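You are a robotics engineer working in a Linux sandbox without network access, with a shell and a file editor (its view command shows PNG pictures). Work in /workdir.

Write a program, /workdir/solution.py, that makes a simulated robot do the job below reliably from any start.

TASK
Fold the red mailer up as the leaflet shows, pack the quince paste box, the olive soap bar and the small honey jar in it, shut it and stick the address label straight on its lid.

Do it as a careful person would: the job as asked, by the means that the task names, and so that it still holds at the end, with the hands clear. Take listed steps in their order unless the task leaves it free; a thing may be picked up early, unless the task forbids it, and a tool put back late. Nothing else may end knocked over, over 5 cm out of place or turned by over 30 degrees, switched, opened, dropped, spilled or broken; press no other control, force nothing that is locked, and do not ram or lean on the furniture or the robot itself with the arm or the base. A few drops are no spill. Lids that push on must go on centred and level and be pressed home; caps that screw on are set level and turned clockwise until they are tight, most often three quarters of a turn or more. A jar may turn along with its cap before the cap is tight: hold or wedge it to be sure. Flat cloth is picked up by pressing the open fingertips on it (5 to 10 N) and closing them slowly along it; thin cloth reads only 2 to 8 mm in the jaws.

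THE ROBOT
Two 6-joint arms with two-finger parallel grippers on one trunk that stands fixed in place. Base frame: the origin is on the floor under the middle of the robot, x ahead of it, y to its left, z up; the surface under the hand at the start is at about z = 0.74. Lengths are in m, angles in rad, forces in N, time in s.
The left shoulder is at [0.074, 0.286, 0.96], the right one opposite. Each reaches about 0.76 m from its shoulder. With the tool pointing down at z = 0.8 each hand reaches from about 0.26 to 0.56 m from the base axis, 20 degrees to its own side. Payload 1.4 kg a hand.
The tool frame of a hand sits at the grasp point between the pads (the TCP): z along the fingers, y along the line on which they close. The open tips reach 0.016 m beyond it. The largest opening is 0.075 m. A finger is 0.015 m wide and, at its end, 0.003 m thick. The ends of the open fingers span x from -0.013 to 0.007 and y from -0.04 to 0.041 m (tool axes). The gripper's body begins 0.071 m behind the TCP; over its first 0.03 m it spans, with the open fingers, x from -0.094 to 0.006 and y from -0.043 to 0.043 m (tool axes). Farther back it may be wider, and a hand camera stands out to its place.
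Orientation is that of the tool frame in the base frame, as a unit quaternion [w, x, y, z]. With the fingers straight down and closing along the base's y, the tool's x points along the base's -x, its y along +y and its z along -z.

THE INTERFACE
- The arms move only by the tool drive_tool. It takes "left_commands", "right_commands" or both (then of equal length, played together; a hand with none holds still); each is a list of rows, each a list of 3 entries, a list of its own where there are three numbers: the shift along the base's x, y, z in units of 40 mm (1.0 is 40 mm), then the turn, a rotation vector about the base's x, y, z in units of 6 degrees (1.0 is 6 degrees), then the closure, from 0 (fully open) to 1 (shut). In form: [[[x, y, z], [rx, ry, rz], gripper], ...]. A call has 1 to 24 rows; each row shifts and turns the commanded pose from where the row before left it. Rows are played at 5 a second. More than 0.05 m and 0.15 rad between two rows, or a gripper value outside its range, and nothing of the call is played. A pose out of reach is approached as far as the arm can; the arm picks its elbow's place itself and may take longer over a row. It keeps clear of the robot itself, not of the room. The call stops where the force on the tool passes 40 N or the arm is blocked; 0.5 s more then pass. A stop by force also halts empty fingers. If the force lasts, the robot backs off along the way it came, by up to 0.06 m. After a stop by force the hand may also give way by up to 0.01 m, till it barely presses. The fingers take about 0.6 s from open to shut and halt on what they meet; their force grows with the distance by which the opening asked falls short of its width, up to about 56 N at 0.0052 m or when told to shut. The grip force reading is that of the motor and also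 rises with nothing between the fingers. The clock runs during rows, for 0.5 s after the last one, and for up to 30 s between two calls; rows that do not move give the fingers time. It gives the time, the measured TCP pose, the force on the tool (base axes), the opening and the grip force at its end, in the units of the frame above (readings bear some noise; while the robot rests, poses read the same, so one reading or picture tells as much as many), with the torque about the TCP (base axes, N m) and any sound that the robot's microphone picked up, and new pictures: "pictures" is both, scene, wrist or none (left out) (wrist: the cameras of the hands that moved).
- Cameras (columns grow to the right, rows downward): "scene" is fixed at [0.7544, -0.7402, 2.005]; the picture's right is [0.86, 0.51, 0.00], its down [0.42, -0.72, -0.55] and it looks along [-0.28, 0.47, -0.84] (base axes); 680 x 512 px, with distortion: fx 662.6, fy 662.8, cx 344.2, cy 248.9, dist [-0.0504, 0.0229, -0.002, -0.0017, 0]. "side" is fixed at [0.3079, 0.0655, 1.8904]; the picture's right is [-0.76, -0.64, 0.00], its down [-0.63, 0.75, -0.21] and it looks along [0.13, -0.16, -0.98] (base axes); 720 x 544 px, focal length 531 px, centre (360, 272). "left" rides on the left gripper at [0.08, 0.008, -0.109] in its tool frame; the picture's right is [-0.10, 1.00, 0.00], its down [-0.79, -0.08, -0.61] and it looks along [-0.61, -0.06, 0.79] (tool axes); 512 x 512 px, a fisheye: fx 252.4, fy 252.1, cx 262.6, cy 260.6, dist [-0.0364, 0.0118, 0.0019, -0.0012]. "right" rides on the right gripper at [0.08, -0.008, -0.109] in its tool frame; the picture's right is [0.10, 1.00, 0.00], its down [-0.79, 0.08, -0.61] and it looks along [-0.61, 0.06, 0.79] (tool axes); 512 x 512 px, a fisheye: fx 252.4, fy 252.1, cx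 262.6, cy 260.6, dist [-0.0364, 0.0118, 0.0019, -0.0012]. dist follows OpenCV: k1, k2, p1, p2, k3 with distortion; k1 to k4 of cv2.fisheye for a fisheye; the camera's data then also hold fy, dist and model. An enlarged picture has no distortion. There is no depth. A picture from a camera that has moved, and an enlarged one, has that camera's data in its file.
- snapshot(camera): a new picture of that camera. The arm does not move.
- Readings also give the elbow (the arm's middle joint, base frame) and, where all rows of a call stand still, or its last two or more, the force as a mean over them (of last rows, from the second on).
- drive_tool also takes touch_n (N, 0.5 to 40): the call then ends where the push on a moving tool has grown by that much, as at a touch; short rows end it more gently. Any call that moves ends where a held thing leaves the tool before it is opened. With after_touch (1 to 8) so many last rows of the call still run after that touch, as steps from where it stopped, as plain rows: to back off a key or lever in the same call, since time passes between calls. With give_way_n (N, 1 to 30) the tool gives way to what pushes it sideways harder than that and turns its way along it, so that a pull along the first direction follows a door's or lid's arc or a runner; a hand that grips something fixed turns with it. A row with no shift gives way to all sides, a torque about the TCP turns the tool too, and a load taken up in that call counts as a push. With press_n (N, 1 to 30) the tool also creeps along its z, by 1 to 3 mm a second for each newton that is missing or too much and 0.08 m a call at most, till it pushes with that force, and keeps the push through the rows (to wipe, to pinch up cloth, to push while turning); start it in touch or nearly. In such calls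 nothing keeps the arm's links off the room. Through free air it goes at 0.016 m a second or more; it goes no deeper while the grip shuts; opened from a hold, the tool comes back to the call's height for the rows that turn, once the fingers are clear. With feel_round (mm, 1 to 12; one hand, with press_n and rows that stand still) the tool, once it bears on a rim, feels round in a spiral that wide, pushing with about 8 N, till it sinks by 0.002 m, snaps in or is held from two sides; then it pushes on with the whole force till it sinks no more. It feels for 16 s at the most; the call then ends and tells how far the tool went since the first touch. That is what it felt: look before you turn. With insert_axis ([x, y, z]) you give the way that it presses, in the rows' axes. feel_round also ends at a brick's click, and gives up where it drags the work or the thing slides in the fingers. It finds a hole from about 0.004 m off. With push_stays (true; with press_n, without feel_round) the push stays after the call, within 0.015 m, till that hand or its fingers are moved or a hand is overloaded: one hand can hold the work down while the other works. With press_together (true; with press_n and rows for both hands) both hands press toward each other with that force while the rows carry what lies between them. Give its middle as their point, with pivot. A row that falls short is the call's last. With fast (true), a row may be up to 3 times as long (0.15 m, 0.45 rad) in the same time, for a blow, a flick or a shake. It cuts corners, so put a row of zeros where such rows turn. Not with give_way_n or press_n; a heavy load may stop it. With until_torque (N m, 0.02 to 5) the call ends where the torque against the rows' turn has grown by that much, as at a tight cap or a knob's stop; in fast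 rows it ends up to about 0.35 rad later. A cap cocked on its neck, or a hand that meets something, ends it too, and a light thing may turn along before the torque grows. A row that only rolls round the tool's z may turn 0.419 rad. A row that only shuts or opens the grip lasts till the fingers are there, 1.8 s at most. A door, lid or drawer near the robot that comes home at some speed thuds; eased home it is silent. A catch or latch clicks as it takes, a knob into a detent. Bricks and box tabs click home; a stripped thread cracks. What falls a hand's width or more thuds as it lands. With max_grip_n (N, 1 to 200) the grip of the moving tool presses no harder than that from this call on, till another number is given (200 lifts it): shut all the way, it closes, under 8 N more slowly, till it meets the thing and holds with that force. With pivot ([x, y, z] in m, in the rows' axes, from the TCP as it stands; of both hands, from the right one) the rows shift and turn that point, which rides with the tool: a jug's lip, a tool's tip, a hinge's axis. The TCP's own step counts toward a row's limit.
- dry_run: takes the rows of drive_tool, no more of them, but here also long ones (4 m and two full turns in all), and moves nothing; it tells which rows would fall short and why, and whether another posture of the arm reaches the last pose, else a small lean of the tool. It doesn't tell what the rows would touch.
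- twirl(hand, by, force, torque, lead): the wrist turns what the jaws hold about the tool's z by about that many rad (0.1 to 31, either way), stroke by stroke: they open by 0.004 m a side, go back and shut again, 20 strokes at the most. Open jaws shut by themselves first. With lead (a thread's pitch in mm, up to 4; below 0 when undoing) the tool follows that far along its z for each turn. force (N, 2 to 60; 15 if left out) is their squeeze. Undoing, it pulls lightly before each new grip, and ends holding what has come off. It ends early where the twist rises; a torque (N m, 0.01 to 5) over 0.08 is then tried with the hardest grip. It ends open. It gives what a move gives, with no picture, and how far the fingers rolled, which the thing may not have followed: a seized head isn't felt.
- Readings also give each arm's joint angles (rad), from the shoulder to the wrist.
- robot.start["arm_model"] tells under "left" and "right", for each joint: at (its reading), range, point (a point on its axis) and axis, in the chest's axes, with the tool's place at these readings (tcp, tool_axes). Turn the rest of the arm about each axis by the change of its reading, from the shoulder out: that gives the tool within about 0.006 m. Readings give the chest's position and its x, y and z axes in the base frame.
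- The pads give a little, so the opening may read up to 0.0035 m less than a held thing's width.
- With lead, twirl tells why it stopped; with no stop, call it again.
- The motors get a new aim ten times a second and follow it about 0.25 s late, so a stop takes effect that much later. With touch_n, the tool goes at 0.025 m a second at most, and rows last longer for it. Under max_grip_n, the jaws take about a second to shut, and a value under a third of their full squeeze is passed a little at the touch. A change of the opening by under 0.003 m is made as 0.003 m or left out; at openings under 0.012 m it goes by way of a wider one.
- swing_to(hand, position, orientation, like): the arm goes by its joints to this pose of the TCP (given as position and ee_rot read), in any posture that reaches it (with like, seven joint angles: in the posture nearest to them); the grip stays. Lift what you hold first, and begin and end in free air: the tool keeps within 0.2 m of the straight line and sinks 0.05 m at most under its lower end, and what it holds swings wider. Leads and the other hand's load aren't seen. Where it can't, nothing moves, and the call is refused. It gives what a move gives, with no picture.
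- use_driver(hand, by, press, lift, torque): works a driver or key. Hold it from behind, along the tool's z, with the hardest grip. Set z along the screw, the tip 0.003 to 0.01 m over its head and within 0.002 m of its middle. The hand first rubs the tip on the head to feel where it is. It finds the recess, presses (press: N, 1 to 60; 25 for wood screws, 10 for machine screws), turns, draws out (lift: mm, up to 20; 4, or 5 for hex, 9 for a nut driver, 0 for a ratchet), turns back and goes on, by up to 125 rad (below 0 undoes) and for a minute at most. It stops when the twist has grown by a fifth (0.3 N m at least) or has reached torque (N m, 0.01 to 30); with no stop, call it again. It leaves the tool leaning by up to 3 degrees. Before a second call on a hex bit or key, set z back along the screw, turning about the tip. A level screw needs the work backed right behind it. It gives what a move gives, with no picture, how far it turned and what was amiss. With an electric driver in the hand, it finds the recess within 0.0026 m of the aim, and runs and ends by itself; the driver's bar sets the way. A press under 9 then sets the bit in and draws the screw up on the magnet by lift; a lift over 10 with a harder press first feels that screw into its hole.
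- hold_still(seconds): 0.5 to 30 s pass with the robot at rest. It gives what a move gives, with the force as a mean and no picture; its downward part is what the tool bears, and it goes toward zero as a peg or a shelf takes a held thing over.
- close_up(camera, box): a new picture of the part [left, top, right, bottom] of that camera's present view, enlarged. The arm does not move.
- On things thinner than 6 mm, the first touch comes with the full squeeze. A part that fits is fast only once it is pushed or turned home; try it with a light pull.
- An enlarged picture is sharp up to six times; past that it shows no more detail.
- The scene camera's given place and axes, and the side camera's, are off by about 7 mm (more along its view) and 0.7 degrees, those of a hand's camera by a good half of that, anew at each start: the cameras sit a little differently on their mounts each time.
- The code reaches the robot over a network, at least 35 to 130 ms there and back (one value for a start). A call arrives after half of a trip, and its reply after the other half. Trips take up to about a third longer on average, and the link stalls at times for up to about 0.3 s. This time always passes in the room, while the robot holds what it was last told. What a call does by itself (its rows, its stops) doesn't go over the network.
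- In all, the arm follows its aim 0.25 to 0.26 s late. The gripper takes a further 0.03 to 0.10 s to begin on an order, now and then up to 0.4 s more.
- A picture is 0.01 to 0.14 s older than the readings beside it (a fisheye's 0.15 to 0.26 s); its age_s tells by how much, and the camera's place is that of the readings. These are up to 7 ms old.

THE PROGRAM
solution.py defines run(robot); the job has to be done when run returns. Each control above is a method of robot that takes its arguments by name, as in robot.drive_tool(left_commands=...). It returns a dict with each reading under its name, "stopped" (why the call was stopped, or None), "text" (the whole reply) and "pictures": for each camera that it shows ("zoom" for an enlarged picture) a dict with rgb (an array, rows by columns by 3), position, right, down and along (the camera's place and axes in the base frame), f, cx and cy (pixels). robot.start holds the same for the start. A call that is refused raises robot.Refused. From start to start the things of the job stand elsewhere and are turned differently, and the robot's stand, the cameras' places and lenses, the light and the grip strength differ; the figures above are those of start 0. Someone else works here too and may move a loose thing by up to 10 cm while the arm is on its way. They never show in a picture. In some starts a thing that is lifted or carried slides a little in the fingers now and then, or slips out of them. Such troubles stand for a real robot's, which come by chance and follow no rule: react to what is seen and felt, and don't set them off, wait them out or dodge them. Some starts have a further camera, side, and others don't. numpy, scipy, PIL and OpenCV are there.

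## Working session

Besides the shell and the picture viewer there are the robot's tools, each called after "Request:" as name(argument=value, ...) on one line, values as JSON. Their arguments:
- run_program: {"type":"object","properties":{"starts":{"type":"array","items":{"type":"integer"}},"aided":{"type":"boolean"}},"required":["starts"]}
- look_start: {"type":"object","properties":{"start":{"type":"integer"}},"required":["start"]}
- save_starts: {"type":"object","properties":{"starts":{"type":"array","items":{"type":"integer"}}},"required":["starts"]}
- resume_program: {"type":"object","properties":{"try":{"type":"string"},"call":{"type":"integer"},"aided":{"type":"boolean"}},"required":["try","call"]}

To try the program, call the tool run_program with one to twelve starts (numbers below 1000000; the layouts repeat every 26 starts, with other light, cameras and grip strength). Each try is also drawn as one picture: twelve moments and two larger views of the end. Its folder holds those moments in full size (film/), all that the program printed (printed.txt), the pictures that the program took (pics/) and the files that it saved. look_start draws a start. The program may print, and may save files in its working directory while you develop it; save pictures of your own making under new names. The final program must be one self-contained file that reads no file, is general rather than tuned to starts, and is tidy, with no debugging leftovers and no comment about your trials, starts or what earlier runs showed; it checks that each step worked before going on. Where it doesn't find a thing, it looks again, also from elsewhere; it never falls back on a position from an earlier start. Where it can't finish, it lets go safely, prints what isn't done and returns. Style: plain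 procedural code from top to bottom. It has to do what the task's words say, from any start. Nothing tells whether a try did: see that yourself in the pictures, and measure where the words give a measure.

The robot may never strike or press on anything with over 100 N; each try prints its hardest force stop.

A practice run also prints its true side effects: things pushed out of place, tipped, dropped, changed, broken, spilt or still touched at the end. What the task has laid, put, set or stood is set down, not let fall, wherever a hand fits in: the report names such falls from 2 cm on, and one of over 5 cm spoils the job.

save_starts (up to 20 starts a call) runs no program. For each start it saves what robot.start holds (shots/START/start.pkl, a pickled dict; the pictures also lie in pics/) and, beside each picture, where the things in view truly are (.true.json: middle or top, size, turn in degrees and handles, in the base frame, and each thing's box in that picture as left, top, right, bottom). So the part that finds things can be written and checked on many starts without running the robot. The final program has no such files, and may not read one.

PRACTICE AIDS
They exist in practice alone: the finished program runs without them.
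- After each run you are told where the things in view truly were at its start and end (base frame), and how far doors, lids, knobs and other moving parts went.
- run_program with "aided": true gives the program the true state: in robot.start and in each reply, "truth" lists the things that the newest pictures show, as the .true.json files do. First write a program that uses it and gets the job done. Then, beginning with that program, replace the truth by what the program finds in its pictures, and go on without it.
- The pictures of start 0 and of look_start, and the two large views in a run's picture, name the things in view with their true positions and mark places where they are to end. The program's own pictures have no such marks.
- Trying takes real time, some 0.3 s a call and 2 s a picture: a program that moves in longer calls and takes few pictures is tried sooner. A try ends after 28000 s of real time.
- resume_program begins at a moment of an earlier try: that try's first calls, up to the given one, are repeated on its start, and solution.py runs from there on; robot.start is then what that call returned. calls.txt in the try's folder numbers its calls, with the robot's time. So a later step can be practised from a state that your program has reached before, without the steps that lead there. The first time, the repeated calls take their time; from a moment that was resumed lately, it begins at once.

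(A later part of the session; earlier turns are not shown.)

```bash
cd /workdir; cat src/b_vision.py
```

```text
# ---------------------------------------------------------------- the mailer's shape
# The mailer's frame has x to its right and y toward its lid. Its state is x, y, yaw and the angle of every crease.

def both_sides(half):
    return half + [(-x, y) for x, y in half[::-1]]


def panel_table():
    """For each panel its parent, a point of its crease, the way out from there and its outline (mm, lying flat)."""
    table = {'base': ('base', (0, 0), (0, 1), both_sides([(98.3, -61.5), (98.3, 61.5)])),
             'front': ('base', (0, -61.5), (0, -1), both_sides([(95.3, -124.4), (95.3, -61.5)])),
             'back': ('base', (0, 61.5), (0, 1), both_sides([(95.3, 61.5), (95.3, 124.6)])),
             'lid': ('back', (0, 124.6), (0, 1), both_sides([(87.3, 124.6), (87.3, 244.3)])),
             'tuck': ('lid', (0, 244.3), (0, 1), both_sides([(82, 244.3), (82, 280), (76.1, 294.1), (62, 300)]))}
    ear = [(95.3, 66), (147.5, 66), (151.5, 70), (151.5, 106.5), (127.6, 119.7), (95.3, 122)]
    wing = [(87.3, 127), (96, 128.8), (116, 142.7), (130, 160.3), (140.3, 177.5), (140.3, 218.2), (87.3, 237)]
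    parts = {'front ear': ('front', 95.3, [(x, -y) for x, y in ear]), 'back ear': ('back', 95.3, ear),
             'wing': ('lid', 87.3, wing),
             'outer': ('base', 98.3, [(98.3, -62.4), (161.3, -62.4), (161.3, 62.4), (98.3, 62.4)]),
             'top': ('outer', 161.3, [(161.3, -58.4), (168, -58.4), (168, 58.4), (161.3, 58.4)]),
             'inner': ('top', 168, [(168, -58.4), (228.3, -55), (228.3, 55), (168, 58.4)])}
    for side, sign in OUT.items():
        for name, (parent, crease, outline) in parts.items():
            table[f'{side} {name}'] = (f'{side} {parent}' if parent in parts else parent, (sign * crease, 0), (sign, 0),
                                       [(sign * x, y) for x, y in outline])
    return table


def along_outline(outline, step, inset=0.0):
    """Points along a convex outline, and the outward normal at each."""
    points, normals = [], []
    for a, b in zip(outline, np.roll(outline, -1, 0)):
        length = np.linalg.norm(b - a)
        normal = cross(unit(b - a), Z)
        for s in np.arange(inset, length - inset, step):
            points.append(a + s * (b - a) / length)
            normals.append(normal * np.sign(normal @ (a - outline.mean(0))))
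    return np.array(points).reshape(-1, 3), np.array(normals).reshape(-1, 3)


def within(panel, points):
    """How far flat points lie inside a panel."""
    corners, normals = SIDES[panel]
    return ((corners * normals).sum(1) - points @ normals.T).min(-1)


def edge_table():
    """Points on the panels' edges: their panel, place, outward normal, and whether the card is cut there."""
    parts = [along_outline(outline, 0.006, 0.004) for outline in OUTLINE]
    owner = np.concatenate([[i] * len(part[0]) for i, part in enumerate(parts)])
    points, normals = (np.vstack(column) for column in zip(*parts))
    cut = np.all([within(i, points + 0.0007 * normals) < 0 for i in range(len(NAMES))], 0)
    x, y = np.abs(points[:, 0]) / MM, points[:, 1] / MM
    plain = ~((x > 225) & (np.abs(np.abs(y) - 32.5) < 13)) & ~((x < 13) & (y < -120))
    return owner[plain], points[plain], normals[plain], cut[plain]


PANELS = panel_table()
NAMES = list(PANELS)
SLOT = {name: 2 + i for i, name in enumerate(NAMES) if i}
CHAINS = [[SLOT[a], SLOT[b]] for a, b in (('back', 'lid'), ('lid', 'tuck'), ('left outer', 'left inner'), ('right outer', 'right inner'))]
PARENT = [NAMES.index(panel[0]) for panel in PANELS.values()]
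CREASE = [vec(*panel[1], 1.5) * MM for panel in PANELS.values()]
CREASE_AXIS = [cross(vec(*panel[2], 0), Z) for panel in PANELS.values()]
OUTLINE = [np.array([(x, y, 1.5) for x, y in panel[3]]) * MM for panel in PANELS.values()]
SIDES = [along_outline(outline, 1.0) for outline in OUTLINE]
RIM = [along_outline(outline, 0.03)[0] for outline in OUTLINE]
EDGES = edge_table()


def panel_frames(state):
    R, t = [about(Z, state[2])], [vec(state[0], state[1], TABLE)]
    for i in range(1, len(NAMES)):
        fold = about(CREASE_AXIS[i], state[2 + i])
        t.append(t[PARENT[i]] + R[PARENT[i]] @ (CREASE[i] - fold @ CREASE[i]))
        R.append(R[PARENT[i]] @ fold)
    return np.array(R), np.array(t)


def mailer_outlines(state):
    return [rim @ R.T + t for rim, R, t in zip(RIM, *panel_frames(state))]


# ---------------------------------------------------------------- pictures

CARD_COLOUR = vec(157, 61, 54)


def project(view, points):
    """Pixels at which a view shows points of the base frame."""
    x, y, z = np.moveaxis((points - view['p']) @ view['R'], -1, 0)
    k = view['dist']
    if view['fisheye']:
        r = np.hypot(x, y) + 1e-12
        t = np.minimum(np.arctan2(r, z), 1.5)
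        scale = t * (1 + t ** 2 * (k[0] + t ** 2 * (k[1] + t ** 2 * (k[2] + t ** 2 * k[3])))) / r
        a, b = x * scale, y * scale
    else:
        a, b = x / np.maximum(z, 0.05), y / np.maximum(z, 0.05)
        r2 = np.minimum(a * a + b * b, 1.5)
        scale = 1 + r2 * (k[0] + r2 * (k[1] + r2 * k[4]))
        a, b = (a * scale + 2 * k[2] * a * b + k[3] * (r2 + 2 * a * a),
                b * scale + k[2] * (r2 + 2 * b * b) + 2 * k[3] * a * b)
    return np.stack([view['f'] * a + view['cx'], view['fy'] * b + view['cy']], -1)


def sample(image, pixels, outside=0.0):
    return map_coordinates(image, [pixels[..., 1], pixels[..., 0]], order=1, cval=outside)


def redness(rgb):
    return (rgb[..., 0] - 2 * rgb[..., 1] + rgb[..., 2]) / (rgb.sum(-1) + 30)


def white_balance(picture):
    """The gains that give the card its usual colour, in a picture of the whole blank."""
    rgb = cv2.blur(picture['rgb'].astype('f4'), (5, 5))
    red = redness(rgb)
    gains = CARD_COLOUR / np.median(rgb[red >= 0.85 * np.percentile(red, 98)] + 1, 0)
    return gains / gains.mean()


def new_view(picture, gains):
    """A picture with its camera, and what in it is red card and what may hide the card."""
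    rgb = cv2.GaussianBlur((picture['rgb'] * gains).astype('f4'), (0, 0), 0.6)
    light, red = rgb.mean(-1), redness(rgb)
    grey = np.ptp(rgb, axis=-1) < 0.33 * rgb.max(-1) + 3
    card = np.where(grey, -0.15, np.clip((red - 0.21) / 0.08, -1, 1)).astype('f4')
    return dict(rgb=rgb, red=red, hand=(grey & (light < 100)).astype('f4'), card=card,
                p=np.array(picture['position']), R=nearest_rotation(np.array([picture[k] for k in ('right', 'down', 'along')]).T),
                f=picture['f'], fy=picture.get('fy', picture['f']), cx=picture['cx'], cy=picture['cy'],
                dist=picture.get('dist', np.zeros(5)), fisheye=picture.get('model') == 'fisheye')


def camera_pose(view, errors):
    """Where a hand camera really was, given the errors of its arm and of its mount."""
    p, R = true_chain(S[view['arm']], view['q'], view['way'], errors)[:2]
    return p + R @ (view['mount'][0] + errors[12:15]), R @ turn(errors[15:18]) @ view['mount'][1]


def photograph(camera):
    picture, gains = S['robot'].snapshot(camera=camera)['pictures'][camera], S['gains'].setdefault(camera, [])
    if not S['rounds'] or not gains:
        gains.append(white_balance(picture))
    view = new_view(picture, np.median(gains, 0))
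    if camera in HANDS:
        p, R = chain(S[camera], joints(camera))[:2]
        view.update(arm=camera, q=joints(camera), way=S[camera]['way'].copy(), mount=(R.T @ (view['p'] - p), R.T @ view['R']))
        view['p'], view['R'] = camera_pose(view, S[camera]['errors'])
    return view


def cover(view, outlines, layer):
    """Sum of a layer of the picture over what the outlines cover."""
    pixels = np.round(project(view, np.vstack(outlines)) * 16).astype(np.int32)
    mask = np.zeros(layer.shape, np.uint8)
    for polygon in np.split(pixels, np.cumsum([len(outline) for outline in outlines])[:-1]):
        cv2.fillPoly(mask, [polygon], 1, shift=4)
    return cv2.mean(layer, mask)[0] * cv2.countNonZero(mask)


def climb(score, start, steps, rounds=4):
    """Pattern search for the best score; the steps halve each round."""
    best, value = np.array(start, float), score(np.array(start, float))
    for size in 0.5 ** np.arange(rounds):
        for _ in range(12):
            before = value
            for step in np.diag(steps)[np.nonzero(steps)] * size:
                for trial in best + step, best - step:
                    new = score(trial)
                    if new > value:
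                        best, value = trial, new
                        break
            if value == before:
                break
    return best, value


def outline_score(views):
    return lambda state: sum(cover(view, mailer_outlines(state), view['card']) for view in views)


def strikes(eye, points, frames, skip):
    """The least share of the way from the eye to each point at which the line of sight meets a panel."""
    least = np.full(len(points), np.inf)
    for i, (R, t) in enumerate(zip(*frames)):
        start, ray = (eye - t) @ R, (points - eye) @ R
        for level in 0.0003, 0.0027:
            share = (level - start[2]) / (ray[:, 2] + 1e-12)
            met = (within(i, start + share[:, None] * ray) > 0) & (share > 0) & (skip != i)
            least = np.where(met, np.minimum(least, share), least)
    return least


def seen_edges(view, frames):
    """Points where this view has to show red card ending: their panel, place and the way out of the red."""
    owner, points, normals, cut = EDGES
    R, t = frames[0][owner], frames[1][owner]
    points, normals = np.einsum('nij,nj->ni', R, points) + t, np.einsum('nij,nj->ni', R, normals)
    ray = points - view['p']
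    pixel = np.linalg.norm(ray, axis=1, keepdims=True) / view['f']
    ray = ray / (pixel * view['f'])
    facing = -(ray * R[:, :, 2]).sum(1, keepdims=True)
    out = cross(cross(normals, R[:, :, 2]), ray)
    out *= np.sign((out * normals).sum(1, keepdims=True)) / np.linalg.norm(out, axis=1, keepdims=True)
    points = points + 0.0015 * np.where(cut[:, None], np.sign(facing) * R[:, :, 2], out)
    free = np.isinf(strikes(view['p'], points + 2 * pixel * out, frames, owner))
    rim = cut & (-(ray * normals).sum(1) * 0.003 > 1.1 * pixel[:, 0])
    rim &= strikes(view['p'], points + 0.7 * pixel * out, frames, owner) > 0.995
    keep = (free | rim) & (np.abs(facing[:, 0]) > 0.12)
    return owner[keep], points[keep], out[keep]


def find_edges(view, layer, points, out, span):
    """Looks across predicted edges for the drop of a layer: offsets in pixels, their gradients, and what was found."""
    at = project(view, points)
    slopes = np.stack([project(view, points + 1e-4 * axis) - at for axis in np.eye(3)], -1) / 1e-4
    tangent = np.einsum('nij,nj->ni', slopes, cross(out, points - view['p']))
    normal = tangent[:, ::-1] * (1, -1) / np.linalg.norm(tangent, axis=1, keepdims=True)
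    normal *= np.sign(np.einsum('ni,nij,nj->n', normal, slopes, out))[:, None]
    steps = np.arange(-span - 2.5, span + 2.6, 0.5)
    line = at[:, None] + steps[:, None] * normal[:, None]
    level, hidden = sample(layer, line), sample(view['hand'], line, 1.0)
    drop = (level[:, 2:-6] - level[:, 6:-2]) * (level[:, 2:-6] > 0.2)
    merit = np.minimum(drop, 0.25) * np.exp(-0.5 * (steps[4:-4] / span) ** 2) + 0.3 * drop
    i, k = np.arange(len(at)), 1 + merit[:, 1:-1].argmax(1)
    for _ in range(2):
        k = np.clip(k + (drop[i, k + 1] > drop[i, k]) - (drop[i, k - 1] > drop[i, k]).astype(int), 1, drop.shape[1] - 2)
    before, peak, after = drop[i, k - 1], drop[i, k], drop[i, k + 1]
    offset = steps[k + 4] + np.clip(0.25 * (before - after) / np.minimum(before - 2 * peak + after, -1e-6), -0.5, 0.5)
    shown = sample(view['hand'], at[:, None] + vec(-1.5, 2.5)[:, None] * normal[:, None], 1.0).max(1) < 0.5
    return offset, np.einsum('ni,nij->nj', normal, slopes), (peak > 0.05) & (hidden[i, k + 8] < 0.5), shown


def fit_mailer(views, state, spread, spans=(8, 5, 3, 2, 2), slack=(0.001, 0.005)):
    """Fits the mailer's state, and the cameras' poses within their slack, to the edges of the red card."""
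    spread = np.r_[spread, np.tile(np.repeat(slack, 3), len(views))]
    change, size = np.zeros(len(spread)), len(state)
    for span in spans:
        now = state + change[:size]
        frames = R, t = panel_frames(now)
        rows, offsets, found, shown, owners, moved = [], [], [], [], [], []
        for n, view in enumerate(views):
            own = slice(size + 6 * n, size + 6 * n + 6)
            view = {**view, 'p': view['p'] + change[own][:3], 'R': turn(change[own][3:]) @ view['R']}
            owner, points, out = seen_edges(view, frames)
            offset, slope, good, clear = find_edges(view, view['red'], points, out, span)
            J = np.zeros((len(points), len(spread)))
            J[:, :2], J[:, 2] = slope[:, :2], np.radians(cross(points - t[0], slope)[:, 2])
            J[:, own] = -np.hstack([slope, cross(points - view['p'], slope)])
            carrier = owner.copy()
            for i in range(len(NAMES) - 1, 0, -1):
                J[:, 2 + i] = (carrier == i) * np.radians(cross(points - R[i] @ CREASE[i] - t[i], slope) @ R[i] @ CREASE_AXIS[i])
                carrier[carrier == i] = PARENT[i]
            for store, item in zip((rows, offsets, found, shown, owners, moved), (J, offset, good, clear, owner, view)):
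                store.append(item)
        J, offset, found, shown, owner = (np.concatenate(part) for part in (rows, offsets, found, shown, owners))
        J, scale, step = J * spread, max(0.6, span / 4), np.zeros(len(spread))
        for _ in range(5):
            weight = 0.25 * found / (scale ** 2 + (offset - J @ step) ** 2)
            information = J.T @ (J * weight[:, None]) + np.eye(len(spread))
            step = np.linalg.solve(information, J.T @ (weight * offset) - change / (spread + 1e-12))
        change += step * spread
    fits = found & (np.abs(offset - J @ step) < 1.2)
    return dict(state=state + change[:size], views=moved, fitting=int(fits.sum()), share=fits.sum() / max(1, (fits | shown).sum()),
                doubt=np.linalg.inv(information) * np.outer(spread, spread),
                panels={name: (int(fits[owner == i].sum()), int((fits | shown)[owner == i].sum())) for i, name in enumerate(NAMES)})


def search_blank(views):
    """The flat blank's state from its outline, wherever on the table it lies."""
    score, flat = outline_score(views), np.zeros(len(NAMES) - 1)
    places = [vec(x, y) for x in np.arange(0.26, 0.7, 0.07) for y in np.arange(-0.35, 0.4, 0.07)]
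    blot = lambda c: [vec(*c, TABLE) + 0.13 * vec(*heading(a), 0) for a in range(0, 360, 30)]
    middle = max(places, key=lambda c: sum(cover(view, [np.array(blot(c))], view['card']) for view in views))
    steps = np.r_[0.03, 0.03, 8, flat]
    starts = [climb(score, np.r_[middle - 0.055 * heading(yaw + 90), yaw, flat], steps, 1) for yaw in range(0, 360, 20)]
    starts.sort(key=lambda start: -start[1])
    return max((climb(score, start[0], steps / 2) for start in starts[:3]), key=lambda result: result[1])[0]


# ---------------------------------------------------------------- finding the goods and the label
# A thing's place is x, y and the bearing of its long side. A tint is log(red / green) and log(green / blue), less the table's.

QUINCE, SOAP, JAR, LABEL = 'quince paste box', 'olive soap bar', 'small honey jar', 'address label'
THINGS = {QUINCE: dict(hand='left', size=(70, 45), levels=(0, 6, 12, 18), tint=(0.08, 0.26)),
          SOAP: dict(hand='left', size=(65, 42), levels=(0, 6, 12, 18), tint=(-0.35, 0.02)),
          JAR: dict(hand='right', size=(41, 41), levels=(32, 38), tint=(-0.12, 0.26)),
          LABEL: dict(hand='right', size=(85, 60), levels=(75,), tint=(-0.3, -0.35))}
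TINTS = [(0, 0), (0.7, -0.25), (-0.3, -0.35)]


def oblong(length, breadth):
    corners = np.array([(1, 1, 0), (0, 1, 0), (-1, 1, 0), (-1, 0, 0), (-1, -1, 0), (0, -1, 0), (1, -1, 0), (1, 0, 0)])
    return corners * vec(length, breadth, 0) / 2


def circle(radius):
    return np.array([radius * vec(*heading(a), 0) for a in range(0, 360, 20)])


def footprint(name, place, grown=0.0):
    length, breadth = (np.array(THINGS[name]['size']) + 2 * grown) * MM
    outline = circle(length / 2) if name == JAR else oblong(length, breadth)
    return outline @ about(Z, place[2]).T + vec(place[0], place[1], TABLE)


def likeness(view, name, near):
    """For each pixel how much it looks like this thing, from -1 to 1; print on it is filled in."""
    logs = np.log(view['rgb'] + 6)
    tint, light = logs[..., :2] - logs[..., 1:], view['rgb'].mean(-1)
    ground = np.stack(np.meshgrid(np.arange(0.28, 0.68, 0.015), np.arange(-0.55, 0.55, 0.015), TABLE), -1).reshape(-1, 3)
    pixels = project(view, ground[np.argsort(np.linalg.norm(ground - near, axis=1))])
    pixels = pixels[sample(view['card'], pixels) < -0.9][:400]
    if len(pixels) < 20:
        return -np.ones_like(light)
    tint = tint - [np.median(sample(tint[..., i], pixels)) for i in (0, 1)]
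    own = THINGS[name]['tint']
    others = np.min([np.linalg.norm(tint - other, axis=-1) for other in TINTS if other != own], 0)
    layer = np.clip((others - np.linalg.norm(tint - own, axis=-1)) / 0.12, -1, 1)
    if name == LABEL:
        layer = np.minimum(layer, np.clip((light / np.median(sample(light, pixels)) - 1.1) / 0.4, -1, 1))
    if name == QUINCE:
        warmth = np.minimum(view['rgb'][..., 0] - view['rgb'][..., 1], view['rgb'][..., 1] - view['rgb'][..., 2])
        layer = np.maximum(layer, np.clip((warmth / np.median(sample(warmth, pixels)) - 1.45) / 0.2, -1, 1))
    size = 2 * int(0.005 * view['f'] / np.linalg.norm(near - view['p'])) + 1
    return cv2.morphologyEx(layer.astype('f4'), cv2.MORPH_CLOSE, cv2.getStructuringElement(cv2.MORPH_ELLIPSE, (size, size)))


def seek(view, name, near, radius, floor=0.0):
    """The place of a thing within a radius of a point, or None if this view does not show it there."""
    levels = (np.array(THINGS[name]['levels']) + floor) * MM
    near = vec(near[0], near[1], TABLE + levels[-1])
    layer = likeness(view, name, near)
    steps = np.arange(-radius - 0.06, radius + 0.06, 0.004)
    grid = near + np.stack(np.meshgrid(steps, steps, 0), -1)[:, :, 0]
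    plan = sample(layer, project(view, grid), -1.0)
    size = THINGS[name]['size'][1] // 10 * 2 + 1
    contrast = cv2.blur(plan, (size, size)) - cv2.blur(plan, (3 * size, 3 * size))
    contrast[(np.linalg.norm(grid - near, axis=-1) > radius) | (grid[..., 0] > 0.76) | (grid[..., 0] < 0.17)] = -9
    solid = lambda place, grown=0.0: [footprint(name, place, grown) + level * Z for level in levels]
    score, ones = lambda place: cover(view, solid(place), layer), np.ones_like(layer)
    for _ in range(3):
        peak = grid[np.unravel_index(contrast.argmax(), contrast.shape)]
        starts = [vec(*peak[:2], yaw) for yaw in ((0,) if name == JAR else (0, 45, 90, 135))]
        place, value = max((climb(score, start, vec(0.006, 0.006, 12 * (name != JAR)), 5) for start in starts),
                           key=lambda result: result[1])
        area, wide = cover(view, solid(place), ones), solid(place, 14)
        around = (cover(view, wide, layer) - value) / max(1, cover(view, wide, ones) - area)
        if area > 80 and value > 0.4 * area and around < -0.25:
            return vec(*place[:2], wrap(place[2], 180))
        contrast[np.linalg.norm(grid - peak, axis=-1) < 0.04] = -9
    return None
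```

```bash
cd /workdir; cat src/c_flat.py src/d_goods.py
```

```text
# ---------------------------------------------------------------- learning the arms' errors from the flat blank

MIDDLE = vec(0, 55, 0)
JOINT_NOISE = vec(1, 1, 1, 2.5, 2.5, 2.5) * 1e-3


def box_frame(x, y, yaw):
    return about(Z, yaw), vec(x, y, TABLE)


def spot(x, y, z=0.0):
    """A point of the mailer's frame (mm) in the base frame."""
    B, origin = box_frame(*S['mailer'][:3])
    return origin + B @ vec(x, y, z) * MM


def way(x, y, z=0.0):
    return about(Z, S['mailer'][2]) @ vec(x, y, z)


def held(yaw=0.0, lean=0.0, roll=0.0):
    return down(S['mailer'][2] + yaw, lean, roll)


def gaze(target, R, far):
    """The way point from which the hand's camera sees a target from so far, clear of the fingers."""
    return way_point(target - R @ (far * unit(vec(-0.15, 0, 1)) + EYE - TIP), R, 0)


def viewpoints(hand, target, count):
    """Safe poses from which the hand sees the target, as unlike each other as can be, in a short order."""
    points, angles = [], []
    for yaw in azimuth(hand, target) + vec(-80, -40, 0, 40, 80):
        for lean, roll, far in [(l, r, f) for l in (0, 20, 40) for r in (-40, 0, 40) for f in (0.28, 0.36)]:
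            point = gaze(target, down(yaw, lean, roll), far)
            if point['p'][2] > 0.87 and 0.25 < point['p'][0] < 0.58 and margin(hand, point['p'], point['R']) > 10:
                q = reach(hand, point['p'], point['R'])
                if clearance(hand, q) > 0.08:
                    points.append(point)
                    angles.append(q)
    if len(points) < count:
        raise Trouble('the blank cannot be seen from enough sides')
    gaps = np.linalg.norm(np.array(angles)[:, None] - angles, axis=2)
    chosen = [gaps.sum(1).argmin()]
    while len(chosen) < count:
        chosen.append(gaps[chosen].min(0).argmax())
    tour = chosen[:1]
    while len(tour) < count:
        tour.append(min(set(chosen) - set(tour), key=lambda i: gaps[tour[-1], i]))
    return [points[i] for i in tour]


def sighting(view):
    """Where a hand's camera stood relative to the flat blank, or None if it did not see it well."""
    steps = np.r_[0.02, 0.02, 4, np.zeros(len(NAMES) - 1)]
    state = climb(outline_score([view]), S['mailer'], steps)[0]
    fit = fit_mailer([view], state, 0 * state, (14, 9, 5, 3, 2, 2), (0.02, 0.1))
    if fit['fitting'] < 110 or fit['share'] < 0.75:
        return None
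    B, origin = box_frame(*state[:3])
    real = fit['views'][0]
    points, axes = chain(S[view['arm']], view['q'])[2:]
    sway = np.vstack([cross(axes, view['p'] - points).T, axes.T]) * JOINT_NOISE
    doubt = fit['doubt'][-6:, -6:] + sway @ sway.T + np.diag([0.0004] * 3 + [0.001] * 3) ** 2
    return dict({key: view[key] for key in ('arm', 'q', 'way', 'mount')}, p=B.T @ (real['p'] - origin), R=B.T @ real['R'],
                weight=np.linalg.inv(np.linalg.cholesky(doubt)))


def fit_errors(rounds):
    """Fits both arms' errors and the blank's place in each round of sightings. Returns the misfit of the last round."""
    def misfits(v):
        parts = []
        for sightings, place in zip(rounds, v[36:].reshape(-1, 3)):
            B, origin = box_frame(*place)
            for seen in sightings:
                p, R = camera_pose(seen, v[18 * HANDS.index(seen['arm']):][:18])
                parts.append(seen['weight'] @ np.r_[p - origin - B @ seen['p'], turn_of(R @ (B @ seen['R']).T)])
        return np.r_[(v[:36] - np.tile(USUAL_ERRORS, 2)) / np.tile(ERROR_SPREAD, 2), np.ravel(parts)]

    start = np.r_[S['left']['errors'], S['right']['errors'], np.ravel(S['places'] + [S['mailer'][:3]])]
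    scale = np.r_[ERROR_SPREAD, ERROR_SPREAD, [0.01, 0.01, 1] * len(rounds)]
    result = least_squares(misfits, start, x_scale=scale, max_nfev=8)
    result = least_squares(misfits, result.x, x_scale=scale, loss='soft_l1', f_scale=2.5, max_nfev=8)
    return result.x, np.sqrt((result.fun[-6 * len(rounds[-1]):].reshape(-1, 6) ** 2).mean(1))


def stand_by(*hands):
    go_to({hand: way_point(vec(0.27, -0.42 * OUT[hand], 0.97), down(-30 * OUT[hand]), 0) for hand in hands})


def find_blank():
    """Looks for the flat blank with one camera after another."""
    for camera in 'scene', 'left', 'right':
        if camera in HANDS:
            go_to({camera: gaze(vec(0.43, -0.05 * OUT[camera], TABLE), down(40 * OUT[camera], 25), 0.45)}, rest=2)
        view = photograph(camera)
        if camera in HANDS:
            stand_by(camera)
        state = search_blank([view])
        fit = fit_mailer([view], state, 0 * state, (12, 8, 5, 3, 2, 2), (0.02, 0.05))
        if fit['fitting'] > 100 and fit['share'] > 0.7:
            S['mailer'] = state
            return
    raise Trouble('the flat mailer is not found')


def calibrate(count):
    """Photographs the flat blank from many poses of both hands, and learns from that where the hands really are."""
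    for _ in range(3):
        stand_by(*HANDS)
        find_blank()
        sightings = []
        for hand in HANDS:
            for point in viewpoints(hand, spot(*MIDDLE), count):
                go_to({hand: point}, rest=2)
                sightings.append(sighting(photograph(hand)))
            stand_by(hand)
        sightings = [seen for seen in sightings if seen]
        if min(sum(seen['arm'] == hand for seen in sightings) for hand in HANDS) < count - 2:
            continue
        fitted, misfit = fit_errors(S['rounds'] + [sightings])
        if (misfit > 2.5).sum() > 1:
            continue
        S['rounds'].append(sightings)
        S['places'] = list(fitted[36:].reshape(-1, 3))
        S['mailer'][:3] = fitted[-3:]
        for hand, errors in zip(HANDS, fitted[:36].reshape(2, 18)):
            S[hand]['errors'] = errors
            S[hand]['goal'] = true_chain(S[hand], S[hand]['aim'])[:2]
        return
    raise Trouble('the arms could not be calibrated on the blank')


def begin(robot):
    S.clear()
    S.update(robot=robot, reading=robot.start, gains={}, rounds=[], places=[], things={}, holder=None, carried=None, locked=[], packed=[],
             stuck=None, spin=0.0, clicks=0, label_tries=0)
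    for hand in HANDS:
        S[hand] = new_arm(robot.start, hand)


# ---------------------------------------------------------------- room on the table

# The room that each thing takes up about its place (mm): the label's is its own and its feeder's.
BLOCKS = {QUINCE: [((-35, -23, 0), (35, 23, 18))], SOAP: [((-33, -21, 0), (33, 21, 18))], JAR: [((-22, -22, 0), (22, 22, 38))],
          LABEL: [((-43, -30, 70), (0, 30, 78)), ((-19, -60, 0), (99, 60, 78))]}
# For each stage: where the mailer lies, the farthest it may move left, a disc (y, radius) and an oblong that must be clear.
ROOMS = dict(flat=((0.4, 0.0), 0.09, (0.055, 0.285), ((-0.03, -0.255), (0.125, 0.365))),
             ears=((0.465, 0.04), 0.12, (0, 0.25), ((-0.05, -0.275), (0.09, 0.295))),
             wall=((0.465, 0.04), 0.2, (0, 0), ((-0.05, -0.37), (0.09, 0))),
             shut=((0.415, 0.02), 0.06, (0, 0.2), ((-0.12, -0.23), (0.06, 0.25))))


def room_gap(stage, where, points):
    """How far points lie outside the room that a stage of the work needs."""
    (ahead, radius), (low, high) = ROOMS[stage][2:]
    local = points[:, :2] - where
    return min((np.linalg.norm(local - (0, ahead), axis=1) - radius).min(), np.maximum(low - local, local - high).max(1).min())


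def plan_stages():
    """Chooses for each stage where the mailer is to lie, clear of the label's feeder."""
    x, y, yaw = S['things'][LABEL]
    outline = np.vstack([along_outline(oblong(*(high - low)[:2]) + (low + high) / 2, 15)[0] for low, high in np.array(BLOCKS[LABEL])])
    outline = outline * MM @ about(Z, yaw).T + vec(x, y, 0)
    S['stages'] = {}
    for stage, (where, limit, *_) in ROOMS.items():
        where = vec(*where)
        while room_gap(stage, where, outline) < 0.02 and where[1] < limit:
            where[1] += 0.005
        S['stages'][stage] = where


def in_the_way(name, place, grown=0.0):
    return any(room_gap(stage, where, footprint(name, place, grown)) < 0.005 for stage, where in S['stages'].items())


def gap_to_others(name, points):
    """How near points come to the other things on the table."""
    gaps = [1.0]
    for other, (x, y, yaw) in S['things'].items():
        local = (points - vec(x, y, TABLE)) @ about(Z, yaw) / MM
        for low, high in BLOCKS[other] if other != name else ():
            gaps.append(np.linalg.norm(np.maximum(np.maximum(low - local, local - high), 0), axis=1).min() * MM)
    return min(gaps)


def hand_points(point):
    """Points on the fingers, the body and the camera of a hand at a way point."""
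    half, levels = 37.5 * (1 - point['grip']), vec(-71, -55, -40, 14)
    fingers = [(x, side * (half + np.interp(z, levels, (22, 20, 15, 3))), z) for z in range(-70, 15, 12)
               for x in np.linspace(np.interp(z, levels, (-100, -97, -60, -9)), 6, 4) for side in (-1, 1)]
    body = [(x, y, -71) for x in (-94, -44, 6) for y in (-60, 0, 60)]
    camera = [(x, y, z) for x in (62, 100) for y in (-22, 22) for z in (-100, -140)]
    return point['p'] + (np.array(fingers + body + camera) * MM - point['at']) @ point['R'].T


def ease(hand, name, *points):
    """The room (degrees or mm) that way points leave to the arm's joints and to things but this one; below 0: too little."""
    room = min(12, min(gap_to_others(name, hand_points(point)) for point in points) / MM - 7)
    for point in points:
        if room >= 0:
            room = min(room, margin(hand, point['p'], point['R'], point['at']) - 3)
    return room


# ---------------------------------------------------------------- finding and handling the goods

GOODS = {QUINCE: dict(slot=(-43, 4, 90), lean=32, opening=75, squeeze=8, reads=44),
         SOAP: dict(slot=(26, -19, 0), lean=10, opening=75, squeeze=8, reads=42),
         JAR: dict(slot=(37, 29, 90), lean=40, opening=62, squeeze=14, reads=36)}
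SURVEYS = (0.44, 0.33), (0.33, 0.38), (0.58, 0.3), (0.42, 0.05)


def top_of(name, place):
    return vec(place[0], place[1], TABLE + THINGS[name]['levels'][-1] * MM)


def look_at(hand, target, far):
    """A picture of a point, from about so far."""
    points = [gaze(target, down(azimuth(hand, target) + yaw, lean), far + more)
              for more in (0, 0.06, 0.12) for lean in (15, 0, 30, 45, -15, -30) for yaw in (0, -40, 40)]
    for point in points:
        if ease(hand, None, point) > 1:
            go_to({hand: point}, rest=2)
            return photograph(hand)
    return photograph(hand)


def find(name):
    """Looks for a thing where it was last seen, then all over its side of the table, and measures it from near by."""
    hand = THINGS[name]['hand']
    for survey in (None,) + SURVEYS * 2:
        place = S['things'].get(name)
        if survey:
            near = vec(survey[0], -survey[1] * OUT[hand], TABLE)
            place = seek(look_at(hand, near, 0.42), name, near, 0.3)
        for _ in range(2):
            if place is not None:
                before, place = place, seek(look_at(hand, top_of(name, place), 0.21), name, place, 0.12)
                if place is not None and np.linalg.norm((place - before)[:2]) < 0.03:
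                    S['things'][name] = place
                    return place
    raise Trouble(f'the {name} is not found')


def grasp_point(name, place, lean, height=0.0, opening=None):
    """The hand at a thing, or so many mm over it, with its back toward the place's bearing."""
    level = max(4, THINGS[name]['levels'][-1] - 24) + height
    p = vec(*(place[:2] - 0.003 * heading(place[2])), TABLE + level * MM)
    return way_point(p, down(place[2], lean), closure(GOODS[name]['opening'] if opening is None else opening), 0 * Z, corner(lean))


def grasp_ease(name, place, lean):
    return ease(THINGS[name]['hand'], name, grasp_point(name, place, lean), grasp_point(name, place, lean, 60))


def choose_grasp(name, place, leans):
    """The hand's bearing and lean for picking a thing up, or None."""
    if name == JAR:
        yaws = [(azimuth('right', top_of(name, place)) + skew, abs(skew) / 30) for skew in range(-105, 106, 15)]
    else:
        yaws = [(place[2] + end + skew, abs(skew) / 2) for end in (0, 180) for skew in (0, -10, 10, -20, 20)]
    options = [(grasp_ease(name, vec(*place[:2], yaw), lean), cost + lean / 30, yaw, lean) for yaw, cost in yaws for lean in leans]
    options = [(room - cost, yaw, lean) for room, cost, yaw, lean in options if room >= 0]
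    return max(options)[1:] if options else None


def holds(name):
    return abs(width(THINGS[name]['hand']) / MM - GOODS[name]['reads'] - 1.5) < 7


def pick_up(name, leans):
    """Lifts a thing a little. Returns the hand's lean, or None if no grasp with such a lean reaches it."""
    hand = THINGS[name]['hand']
    for _ in range(5):
        place = find(name)
        grasp = choose_grasp(name, place, leans)
        if grasp is None:
            return None
        yaw, lean = grasp
        go_to({hand: grasp_point(name, vec(*place[:2], yaw), lean, 60)}, rest=2)
        seen = seek(photograph(hand), name, place, 0.03)
        if seen is None or np.linalg.norm((seen - place)[:2]) > 0.012 or abs(wrap(seen[2] - place[2], 180)) > 8:
            continue
        at = lambda height, opening=None: grasp_point(name, vec(*seen[:2], yaw), lean, height, opening)
        follow({hand: [at(THINGS[name]['levels'][-1] * 0.4 + 20)]}, rest=0)
        settle(hand)
        follow({hand: [at(0)]}, speed=0.06)
        follow({hand: [at(0, 0)]}, rest=4, max_grip_n=GOODS[name]['squeeze'])
        if holds(name):
            follow({hand: [at(25, 0)]}, speed=0.08)
            if holds(name):
                S.update(carried=name, taken=(vec(*seen[:2], yaw), lean))
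                return lean
        follow({hand: [way_point(grip=at(0)['grip']), at(70)]}, max_grip_n=200)
    raise Trouble(f'the {name} cannot be picked up')


def set_down(name, place, lean, floor=0.0):
    """Lowers the held thing from close over a place, lets it go and lifts the hand off it."""
    hand = THINGS[name]['hand']
    at = lambda height, opening=0: grasp_point(name, place, lean, floor + height, opening)
    settle(hand)
    follow({hand: [at(0), {**at(0), 'push': -1.5 * Z}]}, speed=0.04, rest=2, carrying=True)
    opening = THINGS[name]['size'][1] + 11
    follow({hand: [at(0, opening)]}, rest=2, max_grip_n=200)
    S['carried'] = None
    follow({hand: [at(45, opening)]}, rest=0)


def put_back():
    """Sets the carried thing down where it was taken, if it is still in the fingers."""
    name, (place, lean) = S['carried'], S['taken']
    hand = THINGS[name]['hand']
    if holds(name):
        follow({hand: [way_point(vec(*tip(hand)[:2], TABLE + 0.12), push=0 * Z)]}, rest=0, carrying=True)
        follow({hand: route(hand, grasp_point(name, place, lean, 105, 0)) + [grasp_point(name, place, lean, 20, 0)]}, carrying=True)
        set_down(name, place, lean)
        S['things'][name] = place
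    S['carried'] = None


def choose_parking(name, lean):
    """A free place for the held thing, out of the way, where the grasp for packing reaches it."""
    hand, now = THINGS[name]['hand'], S['things'][name]
    nearest = min([0.375] + [place[0] for other, place in S['things'].items() if other != LABEL])
    places = [vec(x, -y * OUT[hand], yaw * OUT[hand]) for x in np.arange(nearest, 0.59, 0.025)
              for y in np.arange(0.3, 0.49 if hand == 'left' else 0.55, 0.02) for yaw in (0, -30, -60, 30)]
    places.sort(key=lambda place: np.linalg.norm((place - now)[:2]) + abs(place[2]) / 600)
    for least in 6, 0:
        for place in places:
            if not in_the_way(name, place, 8) and gap_to_others(name, footprint(name, place)) > 0.035 and \
                    min(grasp_ease(name, place, lean), grasp_ease(name, place, GOODS[name]['lean'])) >= least:
                return place
    raise Trouble(f'there is no free place for the {name}')


def outward(hand, p, least=0.0):
    """The hand's attitude for touching a point, leaning out as far as the reach needs, and its lowest point then."""
    lean = np.clip((distance(hand, p) - 0.39) / 0.0042, least, 45)
    return down(azimuth(hand, p), lean), corner(lean)


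def touch_down(p, press, at=TIP):
    """Way points that land a point of the hand softly and then press with it."""
    return [way_point(p + lift * Z, at=at) for lift in (0.02, 0.011, 0.005, 0)] + \
           [way_point(push=-share * press * Z, at=at) for share in ((0.2, 0.5, 1) if press > 5 else (1,))]


def press_on(hand, p, R, press, at=TIP, height=0.06):
    """Brings the shut fingers down on a point and keeps pressing."""
    travel(hand, p + height * Z, R, 1, at)
    move(hand, p + 0.02 * Z, at=at)
    settle(hand, within=0.002)
    follow({hand: touch_down(p, press, at)[1:]})


def slide(hand, p, shift):
    """Presses on a flat thing at a point and draws it along; the fingers slip, so they go farther."""
    end = p + 1.4 * shift
    R, at = outward(hand, max(p, end, key=lambda point: distance(hand, point)))
    press_on(hand, p, R, 4, at)
    follow({hand: [way_point(push=2.2 * unit(shift) - 4 * Z, at=at), way_point(end, at=at)]}, speed=0.08)
    follow({hand: [way_point(tip(hand, at), push=0 * Z, at=at), way_point(tip(hand, at) + 0.06 * Z, at=at)]}, rest=0)


def park(name):
    """Moves a thing out of the way, to where it is easy to take."""
    hand = THINGS[name]['hand']
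    lean = pick_up(name, (0, 15, 30, 45))
    start = top_of(name, S['things'][name])
    if lean is None:
        return slide(hand, start, 0.06 * unit(vec(0.4, -0.36 * OUT[hand], start[2]) - start))
    place = choose_parking(name, lean)
    between = np.linspace(vec(*start[:2], TABLE + 0.06), vec(*place[:2], TABLE + 0.06), 20)
    height = 25 if gap_to_others(name, between) > 0.1 or hand == 'left' else 100
    follow({hand: [way_point(tip(hand) + (height - 25) * MM * Z)]}, rest=0, carrying=True)
    follow({hand: route(hand, grasp_point(name, place, lean, height, 0)) + [grasp_point(name, place, lean, 20, 0)]}, rest=0,
           carrying=True)
    set_down(name, place, lean)
    S['things'][name] = place
```

```bash
cd /workdir; sed -n 1,260p src/e_fold.py
```

```text
# ---------------------------------------------------------------- keeping track of the mailer

def angle(name):
    return S['mailer'][SLOT[name]]


def lookout(hand):
    """The way point from which a hand looks at the mailer, clear of the other arm."""
    R, middle = down(35 * OUT[hand], 25), spot(*MIDDLE / 2)
    for aside in 0.2, 0.24, 0.28, 0.32:
        eye = vec(np.clip(middle[0] - 0.17, 0.22, 0.33), np.clip(middle[1], -0.05, 0.15) - aside * OUT[hand], 1.09)
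        point = way_point(eye - R @ (EYE - TIP), R, 0)
        if not S['holder'] or clearance(hand, reach(hand, point['p'], R)) > 0.05:
            break
    return point


def measure_mailer(views, expected, slots, wide=False):
    """Fits the mailer's state to views, first by its outline and then by its edges. The creases in slots may have any angle."""
    steps = np.r_[0.02, 0.02, 5, [8.0 * (slot in slots) for slot in SLOT.values()]]
    spread = np.r_[0.01, 0.01, 3, [10 if slot in slots else 4 if abs(expected[slot]) > 3 else 0.5 for slot in SLOT.values()]]
    outline = outline_score(views)
    score = lambda state: outline(state) - len(views) * np.abs(state - expected)[3:].sum() / 2
    shifts = [(x, y, yaw) for x in (-0.07, 0, 0.07) for y in (-0.07, 0, 0.07) for yaw in (-25, 0, 25)] if wide else [(0, 0, 0)]
    state = max((climb(score, np.r_[expected[:3] + shift, expected[3:]], steps * (np.arange(len(steps)) < 3), 2) for shift in shifts),
                key=lambda result: result[1])[0]
    fit = None
    for _ in range(2):
        before = state
        for group in [[slot] for slot in slots] + [pair for pair in CHAINS if wide and set(pair) <= set(slots)]:
            trials = np.array(list(product(*(np.r_[state[slot], expected[slot], -45:125:15] for slot in group))))
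            states = np.tile(state, (len(trials), 1))
            states[:, group] = trials
            state = max(states, key=score)
        if fit is None or np.abs(state - before).max() > 12:
            fit = fit_mailer(views, climb(score, state, steps, 3)[0], spread)
            state, outline = fit['state'], outline_score(fit['views'])
    return fit


def observe(expected=None, upset=False):
    """Looks at the mailer with the free hands. expected tells the creases that were worked on, and their likely angles."""
    hands = ['left'] if S['carried'] else [hand for hand in HANDS if hand != S['holder']]
    state = S['mailer'].copy()
    slots = [SLOT[name] for name in expected or {}]
    state[slots] = list((expected or {}).values())
    for wide in upset, True, True:
        go_to({hand: lookout(hand) for hand in hands}, rest=2)
        views = [photograph(hand) for hand in hands]
        fit = measure_mailer(views, np.r_[search_blank(views)[:3], state[3:]] if wide and angle('back') < 45 else state, slots, wide)
        stow(*hands)
        if fit['fitting'] > 40 * len(hands) and fit['share'] > 0.55:
            S['mailer'] = fit['state']
            return
        slots = [slot for slot in SLOT.values() if abs(state[slot]) > 3 or slot in slots] if wide else slots
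    raise Trouble('the mailer is not in the shape that it should have')


def withdraw(hand):
    """Lets go, but not of the label, draws the hand back the way that it points and puts it away."""
    p, R = tip(hand), pose(hand)[1]
    opening = min(75, width(hand) / MM + 15 * (width(hand) > 0.001))
    follow({hand: [way_point(p, R, None if S['carried'] == LABEL else closure(opening), 0 * Z)]}, rest=3, max_grip_n=200)
    if hand == 'left' and angle('back') > 45 and wrap(S['mailer'][2]) > -45 and (p - spot(0, 60)) @ way(0, 1) < 0:
        follow({hand: round_the_lid()[::-1][int(p[2] > 0.88):]}, speed=0.18, rest=0)
    else:
        for point in p - 0.06 * R[:, 2], vec(*(p - 0.08 * R[:, 2])[:2], 0.97):
            if p[2] < 0.96 and margin(hand, point, R) > 1:
                move(hand, point, rest=0)
    stow(hand)


def back_off():
    """Puts back what is carried, and takes the hands away from the work, the holding one last."""
    for _ in range(4):
        try:
            if S['carried'] in GOODS:
                put_back()
            for hand in sorted(HANDS, key=lambda hand: hand == S['holder']):
                withdraw(hand)
            S['holder'] = None
            return
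        except Balked:
            continue
    raise Trouble('the hands do not come free')


def persist(what, done, step, *arguments, creases=(), tries=4):
    """Repeats a step, which works on these creases, till it shows to be done."""
    for _ in range(tries):
        if done():
            return
        try:
            step(*arguments)
        except Balked:
            back_off()
            observe({name: angle(name) for name in creases}, upset=True)
    if not done():
        raise Trouble(what)


# ---------------------------------------------------------------- laying the flat blank ready

# Points of the blank's rim (mm) at which a finger can push it round, with the way into the card there.
CATCHES = [((205, -56.2), (0, 1)), ((180, -57.7), (0, 1)), ((128, 158), (-0.82, 0.57)), ((140.3, 195), (-1, 0)), ((82, 266), (-1, 0)),
           ((-180, 57.7), (0, -1)), ((-205, 56.2), (0, -1)), ((-151.5, -88), (1, 0)), ((112, -121), (0, 1))]


def stroke(hand, point, inward, spin, pinned):
    """As much of the way of a finger that pushes the blank round its middle as the arm can go, and its worth.

    The finger scrapes the table, where it would dig in if it went away from its arm."""
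    pivot, path, worth = spot(*MIDDLE), [], 0
    holder = reach(OTHER[hand], pivot, *outward(OTHER[hand], pivot, 30))
    ahead = np.sign(spin) * cross(Z, point - pivot)
    for degrees in np.linspace(0, spin, int(abs(spin) / 7) + 2) if (point - 0.02 * inward)[0] > 0.345 else ():
        p, onward = pivot + about(Z, degrees) @ (point - 0.004 * inward - pivot), about(Z, degrees) @ unit(ahead)
        R, at = outward(hand, p)
        q, drawn = reach(hand, p, R, at), -onward[:2] @ heading(azimuth(hand, p))
        if p[0] < 0.27 or distance(hand, p) > 0.63 or q is None or drawn < -0.3:
            break
        if pinned and (holder is None or clearance(hand, q, holder) < 0.025):
            break
        path.append(way_point(p, R, 1, (4 + 3 * drawn) * onward - (4 + 2 * drawn) * Z, at))
        worth += (ahead @ inward) * (1 + 0.8 * R[2, 0]) * (degrees != 0)
    return worth, hand, path, inward


def turn_blank(spin, pinned):
    """One hand pushes the blank's rim round; the other pins its middle, or it drifts."""
    pivot, mirror = spot(*MIDDLE), vec(np.sign(spin), 1, 1)
    spin = np.sign(spin) * min(abs(spin), 70 if pinned else 18)
    worth, hand, path, inward = max((stroke(hand, spot(*vec(*point, 0) * mirror), way(*vec(*inward, 0) * mirror), spin, pinned)
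                                     for hand in HANDS for point, inward in CATCHES), key=lambda option: option[0])
    if not worth:
        if pinned:
            return turn_blank(spin, False)
        raise Trouble('the blank cannot be turned')
    R, at = outward(OTHER[hand], pivot, 30)
    if pinned:
        press_on(OTHER[hand], pivot + 0.003 * Z, R, 2, at)
    press_on(hand, path[0]['p'] - 0.024 * inward, path[0]['R'], 3, path[0]['at'])
    follow({hand: path}, speed=0.08)
    follow({hand: [way_point(tip(hand) + 0.01 * Z, push=0 * Z), way_point(tip(hand) + 0.07 * Z)]}, rest=0)
    if pinned:
        follow({OTHER[hand]: [way_point(push=0 * Z, at=at), way_point(pivot + 0.07 * Z, at=at)]}, rest=0)
    S['mailer'][2] += 0.85 * wrap(bearing(path[-1]['p'] - pivot) - bearing(path[0]['p'] - pivot))
    S['mailer'][:2] += (pivot - spot(*MIDDLE))[:2]


def blank_offset():
    """How far the blank's middle has to move, and how far the blank has to turn."""
    return vec(*S['stages']['flat'], TABLE) + MIDDLE * MM - spot(*MIDDLE), wrap(-S['mailer'][2])


def blank_ready(slack):
    shift, spin = blank_offset()
    return np.linalg.norm(shift) < 0.015 * slack and abs(spin) < 6 * slack


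def move_blank():
    shift, spin = blank_offset()
    if np.linalg.norm(shift) > 0.03 or abs(spin) < 6:
        shift *= min(1, 0.12 / np.linalg.norm(shift))
        slide('left' if spot(*MIDDLE)[1] + shift[1] / 2 > 0 else 'right', spot(*MIDDLE) + 0.003 * Z, shift)
        S['mailer'][:2] += shift[:2]
    else:
        stuck, S['spin'] = abs(spin - S['spin']) < min(8, abs(spin) / 2), spin
        turn_blank(spin, not stuck)
    observe()


# ---------------------------------------------------------------- the front and back walls

def lift_edge(hand, hinge, out, length, R):
    """Gives a flat flap a first bend: one finger pins its crease, the other takes its edge and rolls it up."""
    side, axis, opening = np.sign(R[:, 1] @ out), cross(out, Z), length + 0.01
    inner = corner(np.degrees(np.arcsin(-R[2, 0]))) - side * (opening / 2 + 0.0015) * Y
    pin = hinge - 0.0065 * out + 0.003 * Z
    travel(hand, pin + 0.05 * Z, about(axis, -2.3) @ R, closure(opening / MM), inner)
    move(hand, pin + 0.008 * Z, at=inner, speed=0.1)
    settle(hand)
    follow({hand: [way_point(pin, at=inner), way_point(push=-20 * Z, at=inner + side * 0.008 * Y)]}, speed=0.04)
    inner = inner + side * 0.0025 * Y
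    move(hand, pin, grip=1, at=inner, rest=3, max_grip_n=9)
    caught = width(hand) > length - 0.012
    if caught:
        follow({hand: [way_point(pin, about(axis, degrees) @ R, push=-20 * Z, at=inner) for degrees in (10, 25, 38)]})
        caught = width(hand) > length - 0.012
        follow({hand: [way_point(pin, about(axis, 16) @ R, push=-20 * Z, at=inner)]}, speed=0.15, rest=0)
    move(hand, pin + 0.002 * Z, push=0 * Z, at=inner)
    follow({hand: [way_point(grip=0, at=inner), way_point(pin + 0.02 * Z, at=inner), way_point(pin + 0.06 * Z, R, at=inner)]},
           max_grip_n=200, rest=0)
    return caught


def on_wall(end, x, radius, degrees, roll, moment=0.0):
    """The fingers on the outside of the back (end 1) or front (end -1) wall, so far from its crease."""
    c, s = heading(degrees)
    p = spot(x, end * (61.5 + radius * c + 4.5 * s), max(4, 1.5 + radius * s - 4.5 * c))
    return way_point(p, held(0, 0, -end * roll), 1, way(0, -end * s, c) * moment / (radius * MM))


def overbend(hand, end, x, roll, top):
    """Presses a wall far past upright and keeps it there, so that it springs back to upright."""
    degrees = top - 6
    for _ in range(6):
        follow({hand: [on_wall(end, x, 52, degrees, roll, 0.75)]}, speed=0.08, rest=5)
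        off = tip(hand) - spot(x, end * 61.5, 1.5)
        now = bearing((off @ way(0, end), off[2])) + np.degrees(0.0045 / np.hypot(off @ way(0, end), off[2]))
        degrees = min(degrees + 0.7 * max(0, top - now % 360), top + 25)


def under_tuck(back, lid, tuck, depth, roll, push=0.0):
    """The fingers under the tuck flap, so far in from its edge, with the creases up to there at these angles."""
    normal = heading(back + lid + tuck + 90)
    y, z = (61.5, 1.5) + 63 * heading(back) + 119.7 * heading(back + lid) + (55.7 - depth) * heading(back + lid + tuck) - 4.5 * normal
    return way_point(spot(0, y, max(z, 4)), held(0, 0, -roll), 1, way(0, *normal) * push)


def bend_front():
    caught = lift_edge('right', spot(-30, -61.5), way(0, -1), 0.063, held(0, 22))
    observe({'front': 16 * caught})


def bend_tuck():
    caught = lift_edge('left', spot(0, 244.3), way(0, 1), 0.0557, held(0))
    observe({'tuck': 14 * caught})


def prepare_blank():
    """Keeps the flat blank near its place, and gives the flaps at its two ends a first bend."""
    if not blank_ready(1 + (angle('front') > 5)):
        move_blank()
    elif angle('front') < 10:
        bend_front()
    else:
        bend_tuck()


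def raise_back_wall():
    """The right hand holds the base; the left lifts the lid by the tuck flap, then gets at the wall under it."""
    wall = lambda *values: on_wall(1, 0, *values)
    press_on('right', spot(0, -42, 5), held(0, 0, 52), 16)
    if angle('back') < 20:
        travel('left', spot(0, 315, 50), held(0, 0, -45), 1)
        follow({'left': [wall(250, 3, 45)]}, speed=0.15, rest=0)
        follow({'left': [wall(248, 0, 45), wall(230, 0, 45)]}, speed=0.05, rest=0)
        follow({'left': [under_tuck(*values) for values in ((5, 5, 20, 14, 52, 0.5), (15, 13, 22, 28, 60, 1), (35, 28, 20, 28, 60, 1.5),
                                                            (55, 43, 20, 28, 60, 2), (68, 53, 20, 28, 55, 2))]})
        follow({'left': [under_tuck(55, 43, 20, 28, 60), under_tuck(35, 28, 20, 28, 65), under_tuck(20, 15, 18, 28, 65)]},
               speed=0.2, rest=0)
    else:
        travel('left', spot(0, 320, 60), held(0, 0, -65), 1)
    follow({'left': [wall(130, 16, 65)]}, speed=0.2, rest=0)
    follow({'left': [wall(52, *values) for values in ((18, 65), (40, 65, 0.15), (65, 60, 0.25), (90, 50, 0.35), (110, 42, 0.5),
                                                      (130, 35, 0.6))]}, speed=0.1, rest=0)
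    overbend('left', 1, 0, 30, 166)
```

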